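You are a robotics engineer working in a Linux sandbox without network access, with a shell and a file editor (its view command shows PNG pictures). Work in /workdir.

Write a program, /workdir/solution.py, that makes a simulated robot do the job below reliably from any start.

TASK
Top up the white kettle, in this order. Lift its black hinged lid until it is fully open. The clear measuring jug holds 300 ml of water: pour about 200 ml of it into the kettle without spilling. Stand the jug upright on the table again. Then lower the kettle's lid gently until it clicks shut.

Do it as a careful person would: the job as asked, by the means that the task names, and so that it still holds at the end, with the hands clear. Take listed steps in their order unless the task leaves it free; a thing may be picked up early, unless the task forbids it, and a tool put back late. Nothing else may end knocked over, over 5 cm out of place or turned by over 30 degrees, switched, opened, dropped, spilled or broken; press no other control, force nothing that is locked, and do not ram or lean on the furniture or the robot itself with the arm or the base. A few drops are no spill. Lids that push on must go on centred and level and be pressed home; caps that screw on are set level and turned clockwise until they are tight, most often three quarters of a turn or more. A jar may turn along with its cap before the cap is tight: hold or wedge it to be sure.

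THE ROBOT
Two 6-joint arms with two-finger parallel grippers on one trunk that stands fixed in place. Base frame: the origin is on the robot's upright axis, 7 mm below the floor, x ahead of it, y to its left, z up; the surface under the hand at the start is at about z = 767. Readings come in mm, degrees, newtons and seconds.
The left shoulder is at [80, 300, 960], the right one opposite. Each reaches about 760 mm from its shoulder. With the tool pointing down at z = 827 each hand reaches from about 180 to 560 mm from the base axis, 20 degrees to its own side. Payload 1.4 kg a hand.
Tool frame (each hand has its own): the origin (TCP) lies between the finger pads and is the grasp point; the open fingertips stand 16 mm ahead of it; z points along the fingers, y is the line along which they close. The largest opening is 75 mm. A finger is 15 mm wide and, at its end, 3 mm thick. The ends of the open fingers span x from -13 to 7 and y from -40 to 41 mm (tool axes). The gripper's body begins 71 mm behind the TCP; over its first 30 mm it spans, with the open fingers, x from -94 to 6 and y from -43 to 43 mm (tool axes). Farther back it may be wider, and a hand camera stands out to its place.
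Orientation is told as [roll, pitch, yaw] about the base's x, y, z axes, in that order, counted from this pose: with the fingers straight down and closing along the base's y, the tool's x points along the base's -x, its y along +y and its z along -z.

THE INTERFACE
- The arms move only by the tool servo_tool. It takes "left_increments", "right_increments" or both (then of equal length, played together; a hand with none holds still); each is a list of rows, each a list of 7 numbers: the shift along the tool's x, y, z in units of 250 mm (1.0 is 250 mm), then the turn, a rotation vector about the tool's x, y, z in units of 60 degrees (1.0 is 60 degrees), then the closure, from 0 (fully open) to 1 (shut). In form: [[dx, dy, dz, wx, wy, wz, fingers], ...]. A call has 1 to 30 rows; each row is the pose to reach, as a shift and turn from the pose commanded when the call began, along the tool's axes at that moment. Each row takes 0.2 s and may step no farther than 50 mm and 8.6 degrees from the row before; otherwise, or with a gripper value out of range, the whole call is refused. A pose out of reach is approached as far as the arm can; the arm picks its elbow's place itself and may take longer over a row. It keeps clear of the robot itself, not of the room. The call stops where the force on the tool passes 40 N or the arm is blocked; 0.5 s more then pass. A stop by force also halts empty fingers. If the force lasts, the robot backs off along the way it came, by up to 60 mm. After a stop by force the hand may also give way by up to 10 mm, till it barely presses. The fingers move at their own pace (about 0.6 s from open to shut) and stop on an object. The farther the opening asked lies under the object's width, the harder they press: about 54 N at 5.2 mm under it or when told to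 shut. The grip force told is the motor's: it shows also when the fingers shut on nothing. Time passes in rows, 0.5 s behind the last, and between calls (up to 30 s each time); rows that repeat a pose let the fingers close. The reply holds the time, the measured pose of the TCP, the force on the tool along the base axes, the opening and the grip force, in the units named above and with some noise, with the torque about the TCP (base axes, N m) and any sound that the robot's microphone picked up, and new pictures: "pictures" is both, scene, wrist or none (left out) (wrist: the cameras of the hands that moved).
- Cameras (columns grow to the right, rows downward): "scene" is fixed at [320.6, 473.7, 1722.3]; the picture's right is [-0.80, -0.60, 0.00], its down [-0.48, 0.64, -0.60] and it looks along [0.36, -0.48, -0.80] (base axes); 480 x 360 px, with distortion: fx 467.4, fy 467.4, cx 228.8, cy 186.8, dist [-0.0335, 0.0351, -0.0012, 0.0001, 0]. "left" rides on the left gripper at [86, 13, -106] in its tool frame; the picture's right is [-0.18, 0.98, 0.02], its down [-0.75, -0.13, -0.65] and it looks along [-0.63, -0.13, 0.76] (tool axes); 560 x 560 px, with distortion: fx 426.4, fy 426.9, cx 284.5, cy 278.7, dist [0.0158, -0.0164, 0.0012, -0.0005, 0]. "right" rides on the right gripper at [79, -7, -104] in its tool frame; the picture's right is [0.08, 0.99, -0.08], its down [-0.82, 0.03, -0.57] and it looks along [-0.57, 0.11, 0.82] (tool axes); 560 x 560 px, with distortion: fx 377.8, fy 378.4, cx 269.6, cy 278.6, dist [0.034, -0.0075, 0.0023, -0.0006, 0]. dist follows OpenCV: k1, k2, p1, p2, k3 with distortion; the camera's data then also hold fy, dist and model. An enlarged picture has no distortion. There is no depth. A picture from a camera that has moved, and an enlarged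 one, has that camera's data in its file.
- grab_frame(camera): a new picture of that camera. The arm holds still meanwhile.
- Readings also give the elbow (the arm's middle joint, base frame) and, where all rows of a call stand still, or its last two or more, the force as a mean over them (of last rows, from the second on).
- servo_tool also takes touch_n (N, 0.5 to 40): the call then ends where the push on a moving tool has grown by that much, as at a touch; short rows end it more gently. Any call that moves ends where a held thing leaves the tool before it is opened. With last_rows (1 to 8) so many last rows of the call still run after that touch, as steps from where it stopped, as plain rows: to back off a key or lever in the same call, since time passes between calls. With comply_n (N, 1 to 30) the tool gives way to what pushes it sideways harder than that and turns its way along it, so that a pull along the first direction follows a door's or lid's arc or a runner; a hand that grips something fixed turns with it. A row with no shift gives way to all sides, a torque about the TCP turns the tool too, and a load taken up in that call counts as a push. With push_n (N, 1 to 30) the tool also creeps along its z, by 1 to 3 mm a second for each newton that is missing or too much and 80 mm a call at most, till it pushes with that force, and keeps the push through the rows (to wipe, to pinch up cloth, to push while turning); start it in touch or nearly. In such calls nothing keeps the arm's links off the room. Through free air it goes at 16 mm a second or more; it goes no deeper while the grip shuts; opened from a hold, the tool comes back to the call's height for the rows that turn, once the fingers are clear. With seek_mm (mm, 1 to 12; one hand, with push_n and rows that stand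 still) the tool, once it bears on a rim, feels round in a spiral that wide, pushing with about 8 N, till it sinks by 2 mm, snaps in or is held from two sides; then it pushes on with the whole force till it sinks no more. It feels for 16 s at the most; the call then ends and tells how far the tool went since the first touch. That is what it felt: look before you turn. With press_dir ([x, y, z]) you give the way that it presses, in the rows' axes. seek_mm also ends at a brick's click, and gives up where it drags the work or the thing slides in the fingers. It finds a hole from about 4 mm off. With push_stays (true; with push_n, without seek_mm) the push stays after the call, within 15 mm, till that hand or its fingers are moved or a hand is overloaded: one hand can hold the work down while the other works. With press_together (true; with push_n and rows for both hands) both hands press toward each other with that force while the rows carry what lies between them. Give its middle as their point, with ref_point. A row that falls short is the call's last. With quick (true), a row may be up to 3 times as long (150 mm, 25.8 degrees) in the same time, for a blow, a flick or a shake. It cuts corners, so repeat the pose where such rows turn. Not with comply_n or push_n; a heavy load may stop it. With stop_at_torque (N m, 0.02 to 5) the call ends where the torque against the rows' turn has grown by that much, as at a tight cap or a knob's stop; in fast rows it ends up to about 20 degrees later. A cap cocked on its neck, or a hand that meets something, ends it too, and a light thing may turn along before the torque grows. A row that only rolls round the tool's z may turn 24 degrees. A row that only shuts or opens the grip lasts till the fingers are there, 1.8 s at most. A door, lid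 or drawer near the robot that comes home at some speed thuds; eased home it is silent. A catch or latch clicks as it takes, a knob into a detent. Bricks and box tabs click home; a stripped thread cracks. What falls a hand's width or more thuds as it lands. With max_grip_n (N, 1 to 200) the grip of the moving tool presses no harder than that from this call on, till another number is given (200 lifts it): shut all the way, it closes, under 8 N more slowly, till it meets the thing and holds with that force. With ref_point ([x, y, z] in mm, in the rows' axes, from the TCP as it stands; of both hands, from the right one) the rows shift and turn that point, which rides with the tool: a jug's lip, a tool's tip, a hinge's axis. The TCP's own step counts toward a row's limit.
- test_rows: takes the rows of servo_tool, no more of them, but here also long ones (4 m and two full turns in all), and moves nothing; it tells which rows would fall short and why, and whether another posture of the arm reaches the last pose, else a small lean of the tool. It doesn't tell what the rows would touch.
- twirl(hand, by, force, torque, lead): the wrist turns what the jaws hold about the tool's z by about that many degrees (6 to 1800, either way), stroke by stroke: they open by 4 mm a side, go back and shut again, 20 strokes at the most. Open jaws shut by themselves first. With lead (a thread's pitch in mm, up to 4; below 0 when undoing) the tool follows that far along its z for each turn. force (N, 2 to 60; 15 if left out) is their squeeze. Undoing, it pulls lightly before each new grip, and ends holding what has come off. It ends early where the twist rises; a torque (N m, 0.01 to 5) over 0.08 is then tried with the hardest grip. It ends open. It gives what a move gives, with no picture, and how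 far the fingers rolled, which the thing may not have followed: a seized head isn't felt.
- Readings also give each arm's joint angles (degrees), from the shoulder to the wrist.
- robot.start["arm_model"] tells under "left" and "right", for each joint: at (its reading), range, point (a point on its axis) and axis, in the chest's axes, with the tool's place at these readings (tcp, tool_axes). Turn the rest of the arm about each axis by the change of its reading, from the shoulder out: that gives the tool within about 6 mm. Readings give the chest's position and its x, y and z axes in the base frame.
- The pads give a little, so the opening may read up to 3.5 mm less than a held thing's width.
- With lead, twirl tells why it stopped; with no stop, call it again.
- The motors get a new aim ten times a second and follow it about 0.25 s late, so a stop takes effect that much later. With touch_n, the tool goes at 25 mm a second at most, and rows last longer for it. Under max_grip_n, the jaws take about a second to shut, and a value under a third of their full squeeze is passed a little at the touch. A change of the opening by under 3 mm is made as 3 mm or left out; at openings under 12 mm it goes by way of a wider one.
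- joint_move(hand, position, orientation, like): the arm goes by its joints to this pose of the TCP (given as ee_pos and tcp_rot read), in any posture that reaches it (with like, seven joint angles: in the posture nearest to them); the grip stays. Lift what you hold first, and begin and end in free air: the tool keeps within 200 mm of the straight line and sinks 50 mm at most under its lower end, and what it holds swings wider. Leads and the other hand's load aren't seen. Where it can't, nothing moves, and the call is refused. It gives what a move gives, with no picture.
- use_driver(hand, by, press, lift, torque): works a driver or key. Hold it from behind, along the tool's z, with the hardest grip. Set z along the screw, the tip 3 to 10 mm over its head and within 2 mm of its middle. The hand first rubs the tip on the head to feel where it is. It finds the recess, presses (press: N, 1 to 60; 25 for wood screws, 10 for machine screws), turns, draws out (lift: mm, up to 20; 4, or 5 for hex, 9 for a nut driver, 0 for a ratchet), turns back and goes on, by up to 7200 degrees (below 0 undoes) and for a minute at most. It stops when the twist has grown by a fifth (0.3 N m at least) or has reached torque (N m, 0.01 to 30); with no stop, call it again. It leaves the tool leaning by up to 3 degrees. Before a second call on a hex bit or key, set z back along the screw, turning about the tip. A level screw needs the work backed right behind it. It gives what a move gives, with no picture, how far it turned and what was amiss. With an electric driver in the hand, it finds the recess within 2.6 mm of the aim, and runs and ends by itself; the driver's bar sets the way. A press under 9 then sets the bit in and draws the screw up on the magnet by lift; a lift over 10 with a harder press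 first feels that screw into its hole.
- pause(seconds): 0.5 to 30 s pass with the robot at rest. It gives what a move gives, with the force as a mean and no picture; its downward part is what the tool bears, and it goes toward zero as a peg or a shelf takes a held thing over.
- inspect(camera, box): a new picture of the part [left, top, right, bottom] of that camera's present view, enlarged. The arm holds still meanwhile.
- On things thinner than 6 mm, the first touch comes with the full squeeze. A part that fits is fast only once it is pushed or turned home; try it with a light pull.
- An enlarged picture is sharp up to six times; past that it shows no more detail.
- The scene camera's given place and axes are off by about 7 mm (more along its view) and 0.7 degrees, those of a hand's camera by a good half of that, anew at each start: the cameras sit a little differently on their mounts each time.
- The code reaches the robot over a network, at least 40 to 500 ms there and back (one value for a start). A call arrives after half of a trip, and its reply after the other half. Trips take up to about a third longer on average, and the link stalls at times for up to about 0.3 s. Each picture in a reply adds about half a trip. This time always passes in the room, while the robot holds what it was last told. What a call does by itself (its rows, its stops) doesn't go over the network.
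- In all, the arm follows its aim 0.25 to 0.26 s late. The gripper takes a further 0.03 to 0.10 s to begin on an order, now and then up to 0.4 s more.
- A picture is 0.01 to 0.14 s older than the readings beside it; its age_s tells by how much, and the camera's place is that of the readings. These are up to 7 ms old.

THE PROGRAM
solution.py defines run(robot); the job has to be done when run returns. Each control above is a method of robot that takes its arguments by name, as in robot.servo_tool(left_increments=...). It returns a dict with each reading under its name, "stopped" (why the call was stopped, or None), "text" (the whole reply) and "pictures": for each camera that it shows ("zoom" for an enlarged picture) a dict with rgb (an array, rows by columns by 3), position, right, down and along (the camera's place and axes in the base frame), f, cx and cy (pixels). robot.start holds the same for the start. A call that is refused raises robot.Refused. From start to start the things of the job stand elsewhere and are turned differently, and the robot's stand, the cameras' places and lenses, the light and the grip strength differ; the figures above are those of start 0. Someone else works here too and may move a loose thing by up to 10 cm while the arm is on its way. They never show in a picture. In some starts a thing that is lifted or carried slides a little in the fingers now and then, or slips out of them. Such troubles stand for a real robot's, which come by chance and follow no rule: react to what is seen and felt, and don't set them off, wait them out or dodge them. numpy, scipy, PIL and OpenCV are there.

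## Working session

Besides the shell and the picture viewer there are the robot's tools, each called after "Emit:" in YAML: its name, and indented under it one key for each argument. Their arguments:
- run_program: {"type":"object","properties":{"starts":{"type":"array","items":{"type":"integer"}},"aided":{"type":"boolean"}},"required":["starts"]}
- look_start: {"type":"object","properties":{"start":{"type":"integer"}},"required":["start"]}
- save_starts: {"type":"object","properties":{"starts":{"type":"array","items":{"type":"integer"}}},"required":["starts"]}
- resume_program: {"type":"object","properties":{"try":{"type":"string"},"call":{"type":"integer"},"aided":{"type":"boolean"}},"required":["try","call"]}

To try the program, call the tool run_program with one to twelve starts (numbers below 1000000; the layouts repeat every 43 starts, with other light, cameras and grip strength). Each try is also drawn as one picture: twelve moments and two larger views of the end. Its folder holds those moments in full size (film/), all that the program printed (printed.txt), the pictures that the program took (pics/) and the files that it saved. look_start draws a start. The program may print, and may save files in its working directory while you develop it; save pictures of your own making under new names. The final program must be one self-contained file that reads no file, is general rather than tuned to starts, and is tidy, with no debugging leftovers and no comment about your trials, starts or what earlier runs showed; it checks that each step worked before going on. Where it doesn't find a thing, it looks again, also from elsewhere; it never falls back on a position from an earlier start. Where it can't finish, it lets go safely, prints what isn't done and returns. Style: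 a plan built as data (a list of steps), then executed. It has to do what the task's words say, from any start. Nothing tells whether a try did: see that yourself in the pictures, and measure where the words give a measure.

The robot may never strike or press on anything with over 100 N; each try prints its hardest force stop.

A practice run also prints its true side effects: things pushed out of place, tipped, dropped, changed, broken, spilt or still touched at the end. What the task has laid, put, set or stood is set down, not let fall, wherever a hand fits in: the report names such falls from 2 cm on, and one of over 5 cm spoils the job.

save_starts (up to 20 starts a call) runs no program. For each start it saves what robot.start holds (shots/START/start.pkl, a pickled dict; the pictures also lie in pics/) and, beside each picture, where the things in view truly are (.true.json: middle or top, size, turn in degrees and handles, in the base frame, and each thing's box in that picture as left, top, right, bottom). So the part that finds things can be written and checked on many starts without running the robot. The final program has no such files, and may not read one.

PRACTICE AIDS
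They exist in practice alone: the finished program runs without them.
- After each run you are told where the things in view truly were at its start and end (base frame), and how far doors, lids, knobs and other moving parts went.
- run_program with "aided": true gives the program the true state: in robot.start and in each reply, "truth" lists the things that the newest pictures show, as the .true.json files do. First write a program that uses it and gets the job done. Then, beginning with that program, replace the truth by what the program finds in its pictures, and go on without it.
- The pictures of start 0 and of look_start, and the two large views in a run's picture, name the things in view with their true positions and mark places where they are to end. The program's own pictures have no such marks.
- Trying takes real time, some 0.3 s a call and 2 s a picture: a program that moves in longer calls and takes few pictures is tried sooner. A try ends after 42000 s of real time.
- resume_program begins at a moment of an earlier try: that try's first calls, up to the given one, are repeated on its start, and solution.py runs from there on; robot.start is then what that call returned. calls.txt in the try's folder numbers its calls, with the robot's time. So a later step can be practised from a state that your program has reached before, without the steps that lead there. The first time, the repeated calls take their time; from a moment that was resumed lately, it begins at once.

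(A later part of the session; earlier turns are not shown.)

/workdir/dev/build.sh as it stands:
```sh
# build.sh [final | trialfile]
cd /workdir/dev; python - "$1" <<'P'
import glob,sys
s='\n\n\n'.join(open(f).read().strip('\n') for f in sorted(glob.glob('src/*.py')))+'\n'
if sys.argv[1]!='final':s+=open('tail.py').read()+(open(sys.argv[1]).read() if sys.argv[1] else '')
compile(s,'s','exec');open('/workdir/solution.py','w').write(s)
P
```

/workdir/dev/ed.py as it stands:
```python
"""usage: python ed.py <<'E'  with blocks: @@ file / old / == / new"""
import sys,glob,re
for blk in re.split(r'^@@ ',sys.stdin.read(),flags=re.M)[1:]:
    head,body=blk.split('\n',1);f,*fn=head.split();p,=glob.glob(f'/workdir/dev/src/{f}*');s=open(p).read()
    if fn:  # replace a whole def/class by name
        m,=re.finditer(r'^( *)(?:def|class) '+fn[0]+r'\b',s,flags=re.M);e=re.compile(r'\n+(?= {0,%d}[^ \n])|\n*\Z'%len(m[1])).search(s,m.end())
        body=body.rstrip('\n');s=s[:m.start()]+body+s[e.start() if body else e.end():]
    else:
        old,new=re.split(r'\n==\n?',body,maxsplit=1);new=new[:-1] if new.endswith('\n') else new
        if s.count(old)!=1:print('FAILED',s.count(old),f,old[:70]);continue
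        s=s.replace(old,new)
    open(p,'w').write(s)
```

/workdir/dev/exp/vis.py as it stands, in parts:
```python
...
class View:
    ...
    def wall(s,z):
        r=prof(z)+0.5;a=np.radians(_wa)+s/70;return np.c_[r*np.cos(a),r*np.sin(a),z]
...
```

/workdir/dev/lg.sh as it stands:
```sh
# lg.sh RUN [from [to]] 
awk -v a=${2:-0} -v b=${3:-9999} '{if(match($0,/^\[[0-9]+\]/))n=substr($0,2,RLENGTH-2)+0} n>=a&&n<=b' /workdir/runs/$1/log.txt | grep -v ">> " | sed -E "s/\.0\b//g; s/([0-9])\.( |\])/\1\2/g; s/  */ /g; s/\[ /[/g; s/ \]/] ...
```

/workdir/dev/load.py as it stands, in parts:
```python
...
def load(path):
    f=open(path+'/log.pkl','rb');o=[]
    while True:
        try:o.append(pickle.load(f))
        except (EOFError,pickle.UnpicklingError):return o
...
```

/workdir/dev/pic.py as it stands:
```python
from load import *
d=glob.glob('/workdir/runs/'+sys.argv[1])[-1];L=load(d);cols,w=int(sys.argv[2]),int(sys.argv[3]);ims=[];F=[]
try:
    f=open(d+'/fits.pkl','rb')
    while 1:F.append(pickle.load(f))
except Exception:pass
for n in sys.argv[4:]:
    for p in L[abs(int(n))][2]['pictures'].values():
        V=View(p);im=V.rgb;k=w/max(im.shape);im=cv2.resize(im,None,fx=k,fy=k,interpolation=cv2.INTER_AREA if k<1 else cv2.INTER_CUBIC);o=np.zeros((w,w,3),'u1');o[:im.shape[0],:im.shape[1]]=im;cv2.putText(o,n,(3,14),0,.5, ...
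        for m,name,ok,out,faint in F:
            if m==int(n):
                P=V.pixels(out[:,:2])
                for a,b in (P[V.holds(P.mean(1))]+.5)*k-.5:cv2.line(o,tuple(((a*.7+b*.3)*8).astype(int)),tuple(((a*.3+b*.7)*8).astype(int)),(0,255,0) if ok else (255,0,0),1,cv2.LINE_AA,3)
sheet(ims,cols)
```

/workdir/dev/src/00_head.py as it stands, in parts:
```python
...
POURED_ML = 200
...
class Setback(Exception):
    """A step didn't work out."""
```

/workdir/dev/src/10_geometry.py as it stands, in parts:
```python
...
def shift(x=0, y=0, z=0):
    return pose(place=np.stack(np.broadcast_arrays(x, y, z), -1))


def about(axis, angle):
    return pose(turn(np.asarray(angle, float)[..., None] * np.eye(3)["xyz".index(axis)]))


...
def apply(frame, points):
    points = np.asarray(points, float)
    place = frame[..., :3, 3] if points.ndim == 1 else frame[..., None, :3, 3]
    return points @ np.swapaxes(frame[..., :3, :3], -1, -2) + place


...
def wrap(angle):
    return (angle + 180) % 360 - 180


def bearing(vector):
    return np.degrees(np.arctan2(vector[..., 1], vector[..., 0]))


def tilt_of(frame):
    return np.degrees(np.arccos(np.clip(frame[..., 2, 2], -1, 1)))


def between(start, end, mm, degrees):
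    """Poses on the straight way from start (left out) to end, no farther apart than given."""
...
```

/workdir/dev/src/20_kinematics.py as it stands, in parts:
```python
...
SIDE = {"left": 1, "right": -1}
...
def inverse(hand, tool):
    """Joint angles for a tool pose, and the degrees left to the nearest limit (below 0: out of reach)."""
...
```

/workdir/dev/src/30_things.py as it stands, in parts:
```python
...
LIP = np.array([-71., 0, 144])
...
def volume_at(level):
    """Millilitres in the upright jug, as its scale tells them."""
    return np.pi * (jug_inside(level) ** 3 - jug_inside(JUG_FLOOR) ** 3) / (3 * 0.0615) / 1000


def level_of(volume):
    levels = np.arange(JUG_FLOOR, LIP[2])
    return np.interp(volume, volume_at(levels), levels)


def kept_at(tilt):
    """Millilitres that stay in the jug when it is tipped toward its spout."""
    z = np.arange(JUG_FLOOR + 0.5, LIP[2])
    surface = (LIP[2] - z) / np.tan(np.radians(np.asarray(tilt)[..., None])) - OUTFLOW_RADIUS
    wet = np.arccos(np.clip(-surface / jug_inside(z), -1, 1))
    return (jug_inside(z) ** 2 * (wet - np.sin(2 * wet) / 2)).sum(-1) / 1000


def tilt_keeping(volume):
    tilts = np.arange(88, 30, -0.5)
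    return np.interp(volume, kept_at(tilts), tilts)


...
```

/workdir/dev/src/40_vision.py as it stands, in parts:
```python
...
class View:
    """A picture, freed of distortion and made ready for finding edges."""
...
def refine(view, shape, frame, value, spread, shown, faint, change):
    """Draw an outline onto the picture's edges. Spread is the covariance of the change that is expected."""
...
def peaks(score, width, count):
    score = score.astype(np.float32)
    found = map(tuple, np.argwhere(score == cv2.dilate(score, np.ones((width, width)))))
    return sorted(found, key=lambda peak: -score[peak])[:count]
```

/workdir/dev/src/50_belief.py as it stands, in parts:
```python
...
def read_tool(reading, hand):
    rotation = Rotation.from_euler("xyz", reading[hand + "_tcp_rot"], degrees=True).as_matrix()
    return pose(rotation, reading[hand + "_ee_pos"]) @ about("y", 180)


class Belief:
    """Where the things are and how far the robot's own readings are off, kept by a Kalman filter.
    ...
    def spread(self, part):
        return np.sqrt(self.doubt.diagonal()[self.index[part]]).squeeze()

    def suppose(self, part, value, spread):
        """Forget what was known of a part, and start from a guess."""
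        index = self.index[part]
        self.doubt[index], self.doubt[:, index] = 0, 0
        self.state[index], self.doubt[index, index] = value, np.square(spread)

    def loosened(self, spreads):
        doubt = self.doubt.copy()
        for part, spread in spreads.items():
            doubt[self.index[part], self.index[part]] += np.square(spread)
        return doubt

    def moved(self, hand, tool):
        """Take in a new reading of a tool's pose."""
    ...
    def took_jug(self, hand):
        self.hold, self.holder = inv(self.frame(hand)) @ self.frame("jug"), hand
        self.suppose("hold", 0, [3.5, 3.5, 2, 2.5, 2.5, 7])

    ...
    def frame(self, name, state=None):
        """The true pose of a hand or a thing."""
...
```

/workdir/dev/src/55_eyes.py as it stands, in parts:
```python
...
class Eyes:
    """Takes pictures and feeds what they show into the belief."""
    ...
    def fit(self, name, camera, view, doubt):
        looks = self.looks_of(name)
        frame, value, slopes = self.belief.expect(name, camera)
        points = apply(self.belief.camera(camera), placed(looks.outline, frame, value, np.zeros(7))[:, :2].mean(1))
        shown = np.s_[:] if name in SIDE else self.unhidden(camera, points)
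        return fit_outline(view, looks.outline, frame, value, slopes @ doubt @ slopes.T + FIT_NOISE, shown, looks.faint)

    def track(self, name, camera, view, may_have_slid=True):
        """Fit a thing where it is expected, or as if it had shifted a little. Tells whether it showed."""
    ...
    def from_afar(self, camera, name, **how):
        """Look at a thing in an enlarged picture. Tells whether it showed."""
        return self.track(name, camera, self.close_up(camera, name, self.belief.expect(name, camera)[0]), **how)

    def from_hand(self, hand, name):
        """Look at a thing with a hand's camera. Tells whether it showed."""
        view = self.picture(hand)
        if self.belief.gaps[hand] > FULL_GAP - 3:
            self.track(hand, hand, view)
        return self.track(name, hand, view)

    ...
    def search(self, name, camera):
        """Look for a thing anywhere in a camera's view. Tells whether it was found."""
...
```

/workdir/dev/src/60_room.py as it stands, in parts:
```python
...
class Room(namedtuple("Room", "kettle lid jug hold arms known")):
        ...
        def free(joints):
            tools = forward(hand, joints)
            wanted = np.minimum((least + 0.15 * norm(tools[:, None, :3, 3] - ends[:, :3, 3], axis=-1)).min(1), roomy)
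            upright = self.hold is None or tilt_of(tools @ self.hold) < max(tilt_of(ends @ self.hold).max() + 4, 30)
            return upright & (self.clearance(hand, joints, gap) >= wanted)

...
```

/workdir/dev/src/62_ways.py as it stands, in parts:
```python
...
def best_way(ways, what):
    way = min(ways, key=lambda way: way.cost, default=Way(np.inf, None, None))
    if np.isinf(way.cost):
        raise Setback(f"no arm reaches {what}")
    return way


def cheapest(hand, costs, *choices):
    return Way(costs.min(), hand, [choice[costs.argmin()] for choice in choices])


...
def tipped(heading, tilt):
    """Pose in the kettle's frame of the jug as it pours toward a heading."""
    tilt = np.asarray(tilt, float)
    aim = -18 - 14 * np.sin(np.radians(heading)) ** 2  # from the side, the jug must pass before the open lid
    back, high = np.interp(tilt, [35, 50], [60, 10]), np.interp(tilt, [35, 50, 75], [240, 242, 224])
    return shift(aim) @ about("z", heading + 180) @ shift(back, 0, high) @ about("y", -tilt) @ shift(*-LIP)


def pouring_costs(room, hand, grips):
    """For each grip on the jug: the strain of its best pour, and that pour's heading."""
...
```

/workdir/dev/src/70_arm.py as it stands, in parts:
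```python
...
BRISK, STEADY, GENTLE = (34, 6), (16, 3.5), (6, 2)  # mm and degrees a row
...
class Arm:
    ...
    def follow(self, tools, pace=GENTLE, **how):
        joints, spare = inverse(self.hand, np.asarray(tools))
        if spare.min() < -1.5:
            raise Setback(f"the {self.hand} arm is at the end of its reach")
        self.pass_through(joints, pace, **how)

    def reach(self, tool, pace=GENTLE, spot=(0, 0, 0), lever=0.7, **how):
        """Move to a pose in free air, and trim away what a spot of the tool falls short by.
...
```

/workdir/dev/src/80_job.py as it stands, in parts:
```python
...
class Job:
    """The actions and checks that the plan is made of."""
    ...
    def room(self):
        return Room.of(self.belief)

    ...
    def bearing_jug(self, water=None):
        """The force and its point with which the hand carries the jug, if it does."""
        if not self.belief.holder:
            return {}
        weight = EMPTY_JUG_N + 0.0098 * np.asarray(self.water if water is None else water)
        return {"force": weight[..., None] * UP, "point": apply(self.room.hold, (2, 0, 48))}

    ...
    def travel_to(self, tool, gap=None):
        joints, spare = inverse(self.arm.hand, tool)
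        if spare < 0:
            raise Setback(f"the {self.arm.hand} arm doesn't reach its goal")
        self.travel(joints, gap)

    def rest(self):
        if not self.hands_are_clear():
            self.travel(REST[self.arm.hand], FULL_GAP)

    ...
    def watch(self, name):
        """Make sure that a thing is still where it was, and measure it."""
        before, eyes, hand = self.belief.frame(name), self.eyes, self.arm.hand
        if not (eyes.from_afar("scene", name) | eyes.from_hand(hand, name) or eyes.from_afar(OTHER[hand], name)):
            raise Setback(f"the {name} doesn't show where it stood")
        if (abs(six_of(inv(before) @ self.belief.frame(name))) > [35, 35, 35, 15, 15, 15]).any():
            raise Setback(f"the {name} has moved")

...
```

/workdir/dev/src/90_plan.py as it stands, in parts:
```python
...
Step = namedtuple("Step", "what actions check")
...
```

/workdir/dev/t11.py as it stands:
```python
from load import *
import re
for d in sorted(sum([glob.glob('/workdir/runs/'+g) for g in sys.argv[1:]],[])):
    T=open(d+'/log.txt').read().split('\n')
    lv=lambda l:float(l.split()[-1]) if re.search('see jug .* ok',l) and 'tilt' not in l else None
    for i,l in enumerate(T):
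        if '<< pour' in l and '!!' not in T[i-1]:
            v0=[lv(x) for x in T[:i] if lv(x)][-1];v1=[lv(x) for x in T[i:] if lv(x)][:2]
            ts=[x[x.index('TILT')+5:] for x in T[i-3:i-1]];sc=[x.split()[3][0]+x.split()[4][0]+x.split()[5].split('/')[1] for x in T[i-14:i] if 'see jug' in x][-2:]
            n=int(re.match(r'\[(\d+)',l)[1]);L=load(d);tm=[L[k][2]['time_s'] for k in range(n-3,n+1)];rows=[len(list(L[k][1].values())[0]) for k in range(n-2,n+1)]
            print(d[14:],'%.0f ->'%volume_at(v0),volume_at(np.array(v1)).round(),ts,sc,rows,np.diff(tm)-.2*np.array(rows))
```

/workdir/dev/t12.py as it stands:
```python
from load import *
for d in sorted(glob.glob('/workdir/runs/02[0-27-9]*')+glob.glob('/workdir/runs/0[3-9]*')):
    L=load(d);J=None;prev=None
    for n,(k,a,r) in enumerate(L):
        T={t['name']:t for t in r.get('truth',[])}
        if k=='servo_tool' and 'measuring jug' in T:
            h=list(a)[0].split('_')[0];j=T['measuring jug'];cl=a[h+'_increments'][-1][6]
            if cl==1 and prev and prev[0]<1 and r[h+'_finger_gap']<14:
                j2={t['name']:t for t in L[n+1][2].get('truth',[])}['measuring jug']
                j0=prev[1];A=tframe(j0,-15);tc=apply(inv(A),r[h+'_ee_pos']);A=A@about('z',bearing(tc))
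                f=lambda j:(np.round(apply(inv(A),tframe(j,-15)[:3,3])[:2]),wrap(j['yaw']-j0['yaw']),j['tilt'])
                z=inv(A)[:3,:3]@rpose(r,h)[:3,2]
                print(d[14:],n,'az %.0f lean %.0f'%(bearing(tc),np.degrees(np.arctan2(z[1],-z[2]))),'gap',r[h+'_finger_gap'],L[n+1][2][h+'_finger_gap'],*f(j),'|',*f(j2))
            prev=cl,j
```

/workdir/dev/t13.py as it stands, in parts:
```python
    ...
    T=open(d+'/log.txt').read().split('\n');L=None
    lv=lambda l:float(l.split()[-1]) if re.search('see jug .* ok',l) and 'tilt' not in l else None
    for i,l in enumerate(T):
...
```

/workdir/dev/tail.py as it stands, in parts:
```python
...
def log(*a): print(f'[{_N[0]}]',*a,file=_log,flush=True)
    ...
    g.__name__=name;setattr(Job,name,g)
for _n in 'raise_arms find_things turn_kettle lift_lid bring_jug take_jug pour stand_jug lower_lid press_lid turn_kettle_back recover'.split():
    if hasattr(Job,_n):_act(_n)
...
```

```bash
cd /workdir/dev; for r in 030_start50 030_start14; do n=$(grep -m1 "EXTRA.*left the tool" ../runs/$r/log.txt | sed -E 's/^\[([0-9]+).*/\1/'); grep "WAY the jug" ../runs/$r/log.txt; W=130 bash lg.sh $r $((n-6)) $((n+1)); done; python t12.py | tail -n +37 | grep -E "029_start7|030_start(50|14|21)|028_start(0|13|38)"; python t11.py '029*' '030*'
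```

```text
[55] WAY the jug 10.9 right [[(115, 70, -1)], array([537.,  32., -27.])]
[83] WAY the jug 11.2 right [[(85, 70, -1)], array([523.,  53.,  -6.])]
[116] WAY the jug 3.0 left [[(-115, 30, 1)], array([560.,  50., -72.])]
[143] WAY the jug 0.2 left [[(-55, 30, 1)]]
64 jug right ok .35/67 .34/67 [.1 -1.8 0 .1 .1 -.6 -.2] -> [745.9 -84.5 33.1] 40.7
65 r [704 -45 933] [.4 -.7 2.1] [0 -.6 1 -.8 -.3 .2] g41 lid 82
66 jug scene ok .42/39 .41/39 [.3 0 0 .1 .3 .1 -.2] -> [745.9 -84.4 33.2] 40.7
67 jug right NO .32/15 .06/-11 [2.5 -11.7 5.1 .1 -.9 -1 0] -> [745.9 -84.4 33.2] 40.7
68 r [704 -45 891] [.5 1.9 0] [.2 .2 -.1 -.4 -.1 .1] g41 lid 82
70 EXTRA {'stopped in row 14 (right hand)': 'the held thing left the tool; the commanded pose is now the measured one'}
70 !! bring_jug Setback('the right arm stopped: stopped in row 14 (right hand): the held thing left the tool; the commanded pose i
70 << bring_jug cpu5 k [632 305 751] 84 m [742 -57 751] 55 lid 82 tab 752.1
71 r [718 -43 970] [0 -1.4 -3] [-.1 .2 0 .3 -.1 .1] g0 lid 82
[33] WAY the jug 3.5 right [[(-130, 15, 1)], array([477., -73.,  14.])]
[62] WAY the jug 0.6 left [[(55, 30, -1)]]
[83] WAY the jug 0.7 left [[(70, 30, -1)]]
[134] WAY the jug 0.7 left [[(70, 30, -1)]]
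66 jug left ok .31/57 .32/59 [-5.3 -7.8 3.1 -1.1 .7 -.4 -.3] -> [474 -76.6 14.8] 41.5
67 l [493 -24 932] [-.3 -1.2 2.8] [0 -.4 .2 -.2 -.3 .2] g41.4 lid 82
68 jug scene ok .48/60 .47/60 [.1 -.3 -.1 -.3 -.1 .1 -.1] -> [474.1 -76.7 14.8] 41.5
69 jug left ok .45/52 .45/52 [-.5 .2 .9 -.1 .4 -.4 0] -> [474.2 -76.6 14.7] 41.5
70 l [493 -24 890] [-1.5 -.7 -1] [-.1 -.3 .7 -.5 -.3 .1] g41.4 lid 82
72 EXTRA {'stopped in row 10 (left hand)': 'the held thing left the tool; the commanded pose is now the measured one'}
72 !! take_jug Setback('the left arm stopped: stopped in row 10 (left hand): the held thing left the tool; the commanded pose is n
72 << take_jug cpu3 k [447 188 763] -105 m [483 -71 763] 9 lid 82 tab 765.6
73 l [504 -33 951] [-.1 -.1 0] [0 0 .1 -.1 -.1 0] g0 lid 82
028_start0 60 az -170 lean -67 gap 3.0 3.0 [-7. -9.] 3.0 2 | [ 2. -5.] 4.0 3
028_start0 88 az 44 lean -44 gap 6.7 6.7 [ 2. -5.] 4.0 0 | [-1. -4.] 4.0 1
028_start13 44 az 142 lean 65 gap 8.4 8.4 [ 1. -2.] 3.0 1 | [ 3. -1.] 3.0 1
028_start13 71 az 46 lean -47 gap 6.5 6.5 [-8. -8.] 8.0 1 | [-6. -9.] 9.0 1
028_start38 49 az 25 lean -65 gap 9.2 8.9 [ 2. -5.] 3.0 0 | [ 3. -8.] 4.0 1
028_start38 76 az 125 lean 46 gap 5.9 5.5 [0. 7.] -7.0 1 | [-1.  5.] -6.0 1
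029_start7 62 az 102 lean -74 gap 7.4 6.7 [ 5. -5.] 8.0 1 | [ 9. -5.] 10.0 2
029_start7 90 az 97 lean -69 gap 7.1 6.9 [  1. -10.] 9.0 1 | [ 4. -7.] 10.0 2
030_start14 47 az -139 lean 13 gap 4.4 4.4 [-1.  0.] -1.0 0 | [0. 1.] -1.0 1
030_start14 71 az 51 lean -32 gap 4.8 0.0 [-0. -0.] 2.0 0 | [ 0. -4.] -6.0 0
030_start14 91 az 66 lean -33 gap 4.8 4.8 [-2. -3.] 2.0 1 | [-1. -2.] 3.0 1
030_start14 143 az 66 lean -33 gap 4.8 4.8 [-0. -3.] 5.0 1 | [-2. -3.] 5.0 1
030_start21 49 az -128 lean 70 gap 5.3 5.1 [ 2. 16.] -13.0 1 | [ 3. 13.] -13.0 0
030_start21 77 az -52 lean -71 gap 8.0 7.0 [ 2. -9.] 7.0 1 | [  5. -12.] 10.0 3
030_start21 103 az -54 lean -59 gap 8.2 7.8 [ -0. -11.] 8.0 2 | [-0. -9.] 9.0 1
030_start50 69 az 98 lean -73 gap 7.6 0.0 [ 9. -6.] 9.0 0 | [26. -8.] 22.0 0
030_start50 97 az 71 lean -75 gap 6.1 5.7 [ -3. -13.] 11.0 2 | [  0. -11.] 12.0 1
030_start50 127 az -112 lean 32 gap 4.9 4.9 [1. 2.] -3.0 1 | [1. 7.] -3.0 1
030_start50 152 az -49 lean 33 gap 5.3 5.3 [1. 1.] -1.0 1 | [-2.  4.] -1.0 1
029_start15 303 -> [96. 97.] ['72.9 74', '73.1 74'] ['ro40', 'so38'] [14, 5, 12] [0.9 0.9 0.9]
029_start24 281 -> [62. 62.] ['74.3 74', '76.0 76'] ['lo26', 'so54'] [12, 5, 12] [0.8 0.9 0.7]
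029_start34 290 -> [66. 71.] ['73.0 73', '75.5 76'] ['lo29', 'so61'] [12, 5, 12] [0.8 0.7 0.8]
029_start9 283 -> [72. 68.] ['73.3 73', '76.4 76'] ['lo35', 'so32'] [12, 5, 12] [0.8 0.9 0.9]
030_start14 300 -> [127. 131.] ['70.9 67', '73.7 70'] ['lo18', 'so64'] [12, 5, 12] [0.8 0.9 0.9]
030_start14 136 -> [112. 109.] ['71.6 72', '70.3 70'] ['lo20', 'so49'] [9, 5, 11] [0.9 0.9 0.8]
030_start17 288 -> [56. 56.] ['73.7 76', '74.9 77'] ['lN8', 'so21'] [13, 5, 12] [0.8 0.7 0.8]
030_start18 286 -> [65. 59.] ['74.8 76', '74.5 76'] ['ro21', 'so27'] [14, 5, 12] [0.8 0.7 0.8]
030_start21 291 -> [88. 88.] ['73.7 73', '74.5 74'] ['lo33', 'so38'] [13, 5, 12] [0.7 0.7 0.7]
030_start29 284 -> [105. 101.] ['74.2 72', '74.8 73'] ['lo27', 'so17'] [13, 5, 12] [0.6 0.6 0.6]
030_start50 283 -> [77. 76.] ['74.1 74', '75.5 76'] ['lo18', 'so59'] [12, 5, 11] [0.6 0.6 0.7]
```

```bash
cd /workdir/dev && for r in 030_start14 030_start17 030_start18 030_start29 028_start1; do echo == $r; grep "WAY the jug" ../runs/$r/log.txt | tail -1; b=$(grep -m1 "<< pour" ../runs/$r/log.txt | sed -E 's/^\[([0-9]+).*/\1/'); a=$(grep -m1 ">> pour" ../runs/$r/log.txt | sed -E 's/^\[([0-9]+).*/\1/'); bash lg.sh $r $((a-2)) $b | grep -E "TILT| jug " | sed -E 's/^([0-9]+) [lr] .* g([0-9.]+) TILT/\1 g\2 T/; s/ \[[^]]*\] ->//; s/ jug//; s/ tilt//' | tr '\n' ';'; echo; done
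```

```text
== 030_start14
[134] WAY the jug 0.7 left [[(70, 30, -1)]]
92 g4.8 T .3 1;93 left ok .34/29 .35/30 [-.6 .2 .6 -.4 .7 2.1] 1.1;94 scene ok .47/36 [-.7 .9 .7 -.5 .8 2.1] 1.2;96 g4.8 T 35.3 35;97 left ok .24/19 .24/19 [-.7 .5 .6 -.4 1 2.1] 35.1;98 scene ok .41/41 [-.3 .2 .6 -.5 1.1 2.5] 35.2;101 g4.8 T 50.1 50;103 left ok .23/18 .27/21 [-.1 .1 .5 -.6 1.2 2.2] 50;104 scene ok .48/64 [-.1 .2 .4 -.7 1.1 2.6] 50.2;105 g4.8 T 50.2 50;106 g5.2 T 70.9 67;107 g5.2 T 73.7 70;108 g4.8 T 34.4 27;
== 030_start17
[64] WAY the jug 1.4 left [[(40, 58, 1)]]
74 g10.3 T .6 1;75 left ok .28/17 .28/19 [1.1 -2.6 2 -.5 .4 3.8] .9;76 scene ok .41/58 [.7 -2.7 2 -.3 .4 3.8] .7;77 g10.3 T 35.1 34;78 left NO .19/11 .17/11 [.7 -2.7 2 -.3 .4 3.8] 35;79 scene ok .29/30 .33/36 [.6 -1.1 1.6 -.2 .4 3.2] 35;82 g10.3 T 50.9 50;84 left NO .15/8 .18/12 [.6 -1.1 1.6 -.2 .4 3.3] 50.8;85 scene ok .23/21 .35/34 [.4 1.5 -1 -1.7 3.1 2.1] 48.1;86 g10.3 T 51.1 53;87 g10.3 T 50.3 52;88 g10.1 T 73.7 76;89 g10.1 T 74.9 77;90 g9.9 T 34.5 36;
== 030_start18
[62] WAY the jug 2.4 right [[(-40, 45, 1)]]
71 g6.3 T .5 0;72 right ok .31/28 .33/31 [.4 7.1 .4 1 .1 5.4] .8;73 scene ok .25/38 [0 7.9 1 .7 0 5.3] .6;74 g6.3 T 35.1 36;75 right ok .29/27 .29/27 [-.2 8.2 1.2 .6 -.3 5.4] 35.3;76 scene ok .30/43 [-.3 8.1 .7 .8 -.4 5] 35.4;79 g4.8 T 50.9 53;81 right ok .29/21 .32/28 [-1 8.9 -1.4 .6 -.6 5.4] 51.2;82 scene ok .18/27 [-.8 9 -1.4 .6 -.6 5.2] 51;83 g4.8 T 50.7 53;84 g4.8 T 51 53;85 g4.8 T 51.2 53;86 g4.7 T 74.8 76;87 g4.6 T 74.5 76;88 g4.6 T 35.8 38;
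== 030_start29
[63] WAY the jug 0.7 left [[(130, 45, 1)]]
76 g5.9 T .5 1;77 left ok .29/18 .41/25 [1 -1 1.8 -2.2 -.8 .2] 1.8;78 scene ok .35/32 [.2 -.8 1.4 -2.1 -.7 -1.6] 1.3;80 g5.1 T 35.4 33;81 left ok .19/11 .34/23 [.5 1 2.9 -3.1 1.3 -3.8] 33.4;82 scene ok .30/31 [2.3 4.5 2.2 -3.5 1.1 -8.5] 33.3;85 g5.1 T 50.6 51;87 left ok .41/27 .42/27 [3 4.2 2.5 -3.3 1.3 -8.3] 50.4;88 scene ok .22/17 [2.9 4.2 2.6 -3.2 1.2 -8] 50.5;89 g5.1 T 50.6 51;90 g4.6 T 74.2 72;91 g4.6 T 74.8 73;92 g3.8 T 34.8 30;
== 028_start1
[80] WAY the jug 0.6 left [[(85, 15, -1)]]
90 g4.9 T .6 1;91 left ok .28/28 .28/28 [.4 -.1 1 -.4 -.1 1.2] 1.1;92 scene ok .35/18 [.4 -.1 1.2 -.4 -.1 1.1] .9;94 g4.8 T 34.8 33;95 left ok .32/29 .35/32 [.4 -.2 1.5 -.5 .4 .3] 34.3;96 scene ok .45/56 [.5 -.2 1.6 -.6 .6 .4] 34.2;99 g4.6 T 50.8 46;101 left ok .17/13 .28/25 [-2.8 -1.8 -.4 -1 2.5 -.5] 48.9;102 scene ok .39/54 [-1.9 -1.3 -.5 -1.2 3.1 -.4] 47.8;103 g4.5 T 50.7 49;104 g4.5 T 72.3 70;105 g4.5 T 74.9 73;106 g4.5 T 35.1 33;
```

```bash
cd /workdir/dev && python ed.py <<'E'
@@ 50
            pivot = shift(*inv(self.hold)[:3, 3])  # the jug swivels where it is pinched
==
            pinched = inv(self.hold)[:3, 3]
            pivot = shift(*pinched) @ about("z", bearing(pinched))  # x across the jug's wall, y along it
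@@ 50
PLAY = np.array([0.15, 0.15, 0.15, 0.25, 0.25, 0.25])
==
PLAY = np.array([0.15, 0.15, 0.15, 0.25, 0.25, 0.25])
# How far the jug may shift and turn in the pinch: as the fingers shut, between two looks, and when it slides.
SWIVEL, CREEP, SLIDE = [3.5, 3.5, 2, 2.5, 2.5, 7], [0.3, 0.7, 0.7, 2, 0.3, 0.7], [2, 8, 8, 7, 1.5, 6]
@@ 50
0, [3.5, 3.5, 2, 2.5, 2.5, 7])
==
0, SWIVEL)
@@ 55
{"hold": [8, 8, 8, 6, 6, 6]}
==
{"hold": SLIDE}
@@ 80
{"hold": 0.5, 
==
{"hold": CREEP, 
E
cat > t16.py <<'E'
import load as M
from load import *
import re
def rd(p):
    f=open(p,'rb');o=[]
    try:
        while 1:o.append(pickle.load(f))
    except Exception:return o
exec(sys.argv[1],vars(M));E=[];Y=[]
for d in sorted(sum([glob.glob('/workdir/runs/'+g) for g in sys.argv[2:]],[])):
    T=open(d+'/log.txt').read();L=None
    for a,b in re.findall(r'\[(\d+)\] >> take_jug\n(?:(?!.*!!).*\n)*?\[(\d+)\] << pour',T):
        L=L or load(d);F=rd(d+'/frames.pkl');B=Belief(L[0][2]);vars(B).update(pickle.load(open(f'{d}/state{a}.pkl','rb'))[1]);ey=Eyes.__new__(Eyes);ey.belief=B;o=[];y=None
        for n in range(int(a)+1,int(b)):
            k,kw,r=L[n];tr={t['name']:t for t in r.get('truth',[])}.get('measuring jug')
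            if k=='servo_tool':
                h=list(kw)[0].split('_')[0];B.moved(h,read_tool(r,h));B.gaps[h]=r[h+'_finger_gap'];J=tr or J
                if kw[h+'_increments'][-1][6]==1 and not B.holder:B.took_jug(h)
            for m,name,cam,*_ in F:
                if m!=n:continue
                V=View(list(r['pictures'].values())[0])
                if cam in SIDE and k=='grab_frame':B.moved(cam,V.frame@inv(B.mounts[cam]))
                if name=='jug' and B.holder:
                    if cam==B.holder:B.doubt=B.loosened({'hold':M.CREEP,h+' play':M.PLAY*getattr(M,'KP',1)});seen=ey.track(name,cam,V)
                    else:
                        ey.track(name,cam,V,not seen);Fj=B.frame('jug')
                        if J['tilt']>20:o.append(tilt_of(Fj)-J['tilt'])
                        else:y=wrap(bearing(Fj[:3,0])-J['yaw'])
                else:ey.track(name,cam,V)
        E.append(o[-1]);Y.append(y)
print(sys.argv[1],'rms %.2f %.1f'%(np.sqrt(np.mean(np.square(E))),np.sqrt(np.mean(np.square(Y)))),np.array(E),np.round(Y).astype(int))
E
(python t16.py "CREEP=.5;SLIDE=[8,8,8,6,6,6]" '02[789]*' '030*' & python t16.py "" '02[789]*' '030*'; wait)
```

```text
CREEP=.5;SLIDE=[8,8,8,6,6,6] rms 0.97 3.9 [ 0.3  0.9  0.6 -2.2  0.6  2.1  0.5 -0.3  0.4  0.1 -1.1 -0.1 -0.2 -0.2  0.1 -0.5 -0.8 -2.   1.1 -0.7 -0.5] [-3  1 -1 -1  0 -1  1  0  1 13  0 -1  1  0 -2 -1  4 10  0  4  1]
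 rms 0.58 2.8 [ 0.2  0.8  0.5  1.2  0.7  1.  -0.  -0.   0.4 -0.  -1.2 -0.   0.  -0.   0.   0.2  0.2  0.3  1.1 -0.5 -0.5] [-3  1  0 -2  0 -1  1  0  0  0  0 -1  0  0 -2 -1  4 10  0  4  1]
```

```bash
cd /workdir/dev && (python t16.py "KP=2" '02[789]*' '030*' & python t16.py "SWIVEL=[3.5,2.5,2,2.5,1.5,8];CREEP=[.3,1,1,3,.3,1]" '02[789]*' '030*'; wait); python pic.py 030_start18 4 300 72 73 76 82
```

```text
SWIVEL=[3.5,2.5,2,2.5,1.5,8];CREEP=[.3,1,1,3,.3,1] rms 0.59 3.9 [ 0.4  0.7  0.5  1.2  0.5  0.9  0.5  0.   0.2  0.1 -1.1 -0.1 -0.2 -0.   0.   0.2 -0.4 -0.7  1.  -0.1 -0.6] [ 0  2  0 -1  0 -1  1  0  0 12  0 -1  0  0 -2 -1  4 10 -5  5  1]
KP=2 rms 0.65 2.8 [ 0.2  0.7  0.5  1.2  0.8  1.   0.   0.   0.3  0.  -1.  -0.1 -0.1 -0.   0.1  0.1 -0.5 -0.2  0.8 -1.5 -0.6] [-3  1  0 -2  0 -1  1  0  0  0  0 -1  0  0 -2 -1  4 10  0  5  1]
```

View /workdir/dev/a.png

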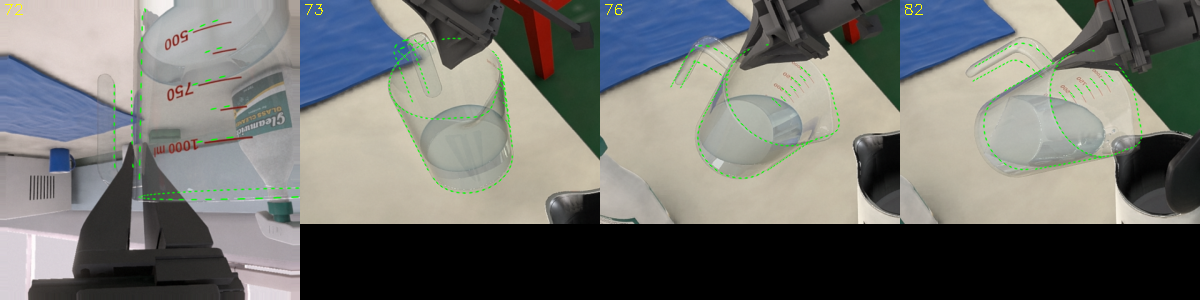

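```bash
cd /workdir/dev && W=120 bash lg.sh 030_start18 40 73 | grep -E "jug|<<" | sed -E 's/ \[[^]]*\] ->//' | tr '\n' ';'; echo; python ed.py <<'E'
@@ 40
            for peak in peaks(score, 5, 4)]
==
            for peak in peaks(score, 5, 4)]
    if spread[5, 5] > 2.5 ** 2:  # a round body fits about as well when it is turned wrongly
        change = max(fits, key=lambda fit: fit.score).change
        fits += [refine(view, shape, frame, value, spread, shown, faint, change + yaw * np.eye(7)[5]) for yaw in (-9, 9)]
E
(python t16.py "" '02[789]*' '030*' & python t16.py "CREEP=[.3,1,1,2.5,.3,1]" '02[789]*' '030*'; wait)
```

```text
41 jug scene ok .49/102 .49/103 [565.3 -167.9 196] 40.7;42 jug right ok .42/86 .45/92 [564.9 -168 196.1] 40.8;44 jug scene ok .44/67 .45/69 [564.8 -167.8 196.1] 40.8;45 jug right ok .37/38 .37/38 [565.2 -167.3 196] 40.7;49 jug right ok .23/17 .25/18 [-.4 -.9 .7 .8 -.2 2.1] tilt 1.1;50 jug scene ok .40/36 [-.1 -1.4 .6 .9 -.1 2.1] tilt 1.1;52 jug right ok .26/18 .23/17 [-.2 -1.4 .7 .8 -.2 2.2] tilt 1.1;53 jug scene ok .39/55 [-.9 -1.3 .4 .9 -.2 1] tilt 1.1;61 jug scene ok .44/93 .44/93 [572 -169.1 -85.1] 40.7;62 jug right ok .42/87 .43/88 [572.6 -169.7 -84.7] 40.8;62 << bring_jug cpu7 k [526 114 764] 112 m [568 -169 764] -86 lid 82 tab 763.9;62 WAY the jug 2.4 right [[(-40, 45, 1)]];64 jug scene ok .45/94 .43/91 [572.5 -169.8 -84.8] 40.8;65 jug right ok .42/82 .40/79 [571.9 -170.2 -84.8] 40.9;67 jug scene ok .44/90 .43/88 [571.9 -170.2 -84.9] 40.9;68 jug right ok .42/49 .42/50 [571.6 -170.6 -84.9] 40.9;72 jug right ok .31/28 .33/31 [.4 7.1 .4 1 .1 5.4] tilt .8;73 jug scene ok .25/38 [0 7.9 1 .7 0 5.3] tilt .6;73 << take_jug cpu3 k [526 114 764] 112 m [571 -173 800] -90 lid 82 tab 765.4;
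 rms 0.68 1.9 [ 0.2  0.7  0.5  1.2  0.7  1.2 -0.1 -0.   0.4 -0.2 -1.2 -0.   0.  -0.   0.   0.2 -0.4  0.1  0.8 -1.5 -0.9] [-3  1  0 -2  0 -1  1  0  0  1  0 -1  0  0 -2 -1 -3  0 -4  5  3]
CREEP=[.3,1,1,2.5,.3,1] rms 0.58 1.6 [ 0.2  0.7  0.5  1.2  0.7  1.1 -0.   0.1  0.3 -0.1 -1.1 -0.1 -0.3  0.   0.   0.3 -0.5 -0.4  1.1  0.1 -0.4] [-3  2  0 -1  0 -1  1  0  0  1  0 -1  1  0 -2 -1 -3 -1  0  4 -2]
```

```bash
cd /workdir/dev && python ed.py <<'E'
@@ 50
[0.3, 0.7, 0.7, 2, 0.3, 0.7]
==
[0.3, 1, 1, 2.5, 0.3, 1]
@@ 30
RUNS_OUT = 0.855  # the share of the water above the lip that leaves during one pour
==
RUNS_OUT = (0.85, 0.6)  # the share of the water above the lip that leaves in each stage of a pour
@@ 60
        random = np.random.default_rng(0)
==
        if self.hold is not None:
            straight, spare = inverse(hand, between(*ends @ self.hold, 15, 5) @ inv(self.hold))
            if spare.min() > 3 and free(straight).all():
                return straight
        random = np.random.default_rng(0)
@@ 80 watch_held_jug
    def sees_held_jug(self):
        """Measure how the jug sits in the fingers. Tells whether it showed."""
        self.belief.doubt = self.belief.loosened({"hold": CREEP, self.arm.hand + " play": PLAY})
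        seen = self.eyes.from_hand(self.arm.hand, "jug")
        return self.eyes.from_afar("scene", "jug", may_have_slid=not seen) or seen

    def watch_held_jug(self):
        if not (self.has_jug and self.sees_held_jug()):
            raise Setback("the jug doesn't show in the hand")
@@ 80 pour
    def pour(self):
        """Tip the jug over the kettle's mouth, see how far it really leans, and tip it on by what is missing."""
        def tool(tilt):
            return self.kettle @ tipped(heading, tilt) @ inv(self.room.hold)

        hand, goal = self.arm.hand, self.water_at_first - POURED_ML
        costs, headings = pouring_costs(self.room, hand, inv(self.room.hold)[None])
        heading, = best_way([cheapest(hand, costs, headings)], "the kettle's mouth").choice
        tilts = np.linspace(tilt_keeping(self.water) - 9.5, tilt_keeping(goal), 8)
        self.travel_to(tool(35))
        self.watch_held_jug()
        self.watch("kettle")
        self.arm.follow(tool(np.linspace(35, tilts[0], 5)), STEADY, **self.bearing_jug())
        self.eyes.from_hand(hand, "kettle")
        self.watch_held_jug()
        aims = tool(tilts)
        self.arm.reach(aims[0], spot=apply(self.room.hold, LIP), lever=3, **self.bearing_jug())
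        self.arm.follow(aims, (9, 2.5), **self.bearing_jug(np.minimum(kept_at(tilts - 3), self.water)))
        self.sees_held_jug()
        tilt = tilt_of(self.belief.frame("jug"))
        left = self.water - RUNS_OUT[0] * max(self.water - kept_at(tilt), 0)
        last = min(tilt_keeping(left - (left - goal) / RUNS_OUT[1]), 78) + tilt_of(aims[-1] @ self.room.hold) - tilt
        self.belief.suppose("level", level_of(goal), 3)
        self.arm.follow(tool(last), wait=0.4, **self.bearing_jug(left))
        self.arm.follow(tool(np.linspace(last, 35, 6)), (24, 5), **self.bearing_jug())
E
grep -n "def follow" -A6 src/70_arm.py | head -3
```

```text
75:    def follow(self, tools, pace=GENTLE, **how):
76-        joints, spare = inverse(self.hand, np.asarray(tools))
77-        if spare.min() < -1.5:
```

```bash
cd /workdir/dev && python ed.py <<'E'
@@ 80 pour
    def pouring(self, tilt):
        return self.kettle @ tipped(self.heading, tilt) @ inv(self.room.hold)

    def aim_jug(self):
        """Bring the jug's lip over the kettle's mouth, tipped nearly so far that the water runs."""
        hand, dry = self.arm.hand, tilt_keeping(self.water) - 9.5
        costs, headings = pouring_costs(self.room, hand, inv(self.room.hold)[None])
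        self.heading, = best_way([cheapest(hand, costs, headings)], "the kettle's mouth").choice
        self.travel_to(self.pouring(35))
        self.watch_held_jug()
        self.watch("kettle")
        self.arm.follow(self.pouring(np.linspace(35, dry, 5)), STEADY, **self.bearing_jug())
        self.eyes.from_hand(hand, "kettle")
        self.watch_held_jug()
        self.arm.reach(self.pouring(dry), spot=apply(self.room.hold, LIP), lever=3, **self.bearing_jug())

    def pour(self):
        """Pour most of what is due, see how far the jug really leans, and tip it on for the rest.

        The flow is kept up throughout, since a trickle would run down the jug's wall.
        """
        goal = self.water_at_first - POURED_ML
        tilts = np.linspace(tilt_of(self.belief.frame("jug")), tilt_keeping(goal), 8)
        down, back = self.pouring(tilts), self.pouring(np.linspace(tilts[-1], 35, 6))
        try:
            self.arm.follow(down, (9, 2.5), **self.bearing_jug(np.minimum(kept_at(tilts - 3), self.water)))
            self.sees_held_jug()
            tilt = tilt_of(self.belief.frame("jug"))
            left = self.water - RUNS_OUT[0] * max(self.water - kept_at(tilt), 0)
            more = min(tilt_keeping(left - (left - goal) / RUNS_OUT[1]), 78) - tilt
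            self.belief.suppose("level", level_of(goal), 3)
            self.arm.follow(self.pouring(tilt_of(down[-1] @ self.room.hold) + more), wait=0.4, **self.bearing_jug(left))
        finally:
            self.arm.follow(back, (24, 5), **self.bearing_jug())
@@ 80
        self.twisted = 0
==
        self.twisted = 0  # how far the kettle has been turned
        self.heading = 0  # of the pour, in the kettle's frame
@@ 90
    Step("pour, and stand the jug", [Job.bring_jug, Job.take_jug, Job.pour, Job.stand_jug], Job.enough_is_poured),
==
    Step("pour, and stand the jug", [Job.bring_jug, Job.take_jug, Job.aim_jug, Job.pour, Job.stand_jug],
         Job.enough_is_poured),
E
sed -i 's/take_jug pour stand_jug/take_jug aim_jug pour stand_jug/' tail.py; bash build.sh; cat > t11.py <<'E'
from load import *
import re
for d in sorted(sum([glob.glob('/workdir/runs/'+g) for g in sys.argv[1:]],[])):
    T=open(d+'/log.txt').read().split('\n')
    lv=lambda l:float(l.split()[-1]) if re.search('see jug .* ok',l) and 'tilt' not in l else None
    for i,l in enumerate(T):
        if '<< pour' in l and '!!' not in T[i-1]:
            v0=[lv(x) for x in T[:i] if lv(x)][-1];v1=[lv(x) for x in T[i:] if lv(x)][:2]
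            ts=[x[x.index('TILT')+5:] if 'TILT' in x else x.split()[4]+x.split()[-1] for x in T[i-5:i-1]]
            n=int(re.match(r'\[(\d+)',l)[1]);L=load(d)
            print(d[14:],'%.0f ->'%volume_at(v0),volume_at(np.array(v1)).round(),*ts,'%.1fs'%(L[n-1][2]['time_s']-L[n-4][2]['time_s']),sep=' | ')
E
```

```text
(no output)
```

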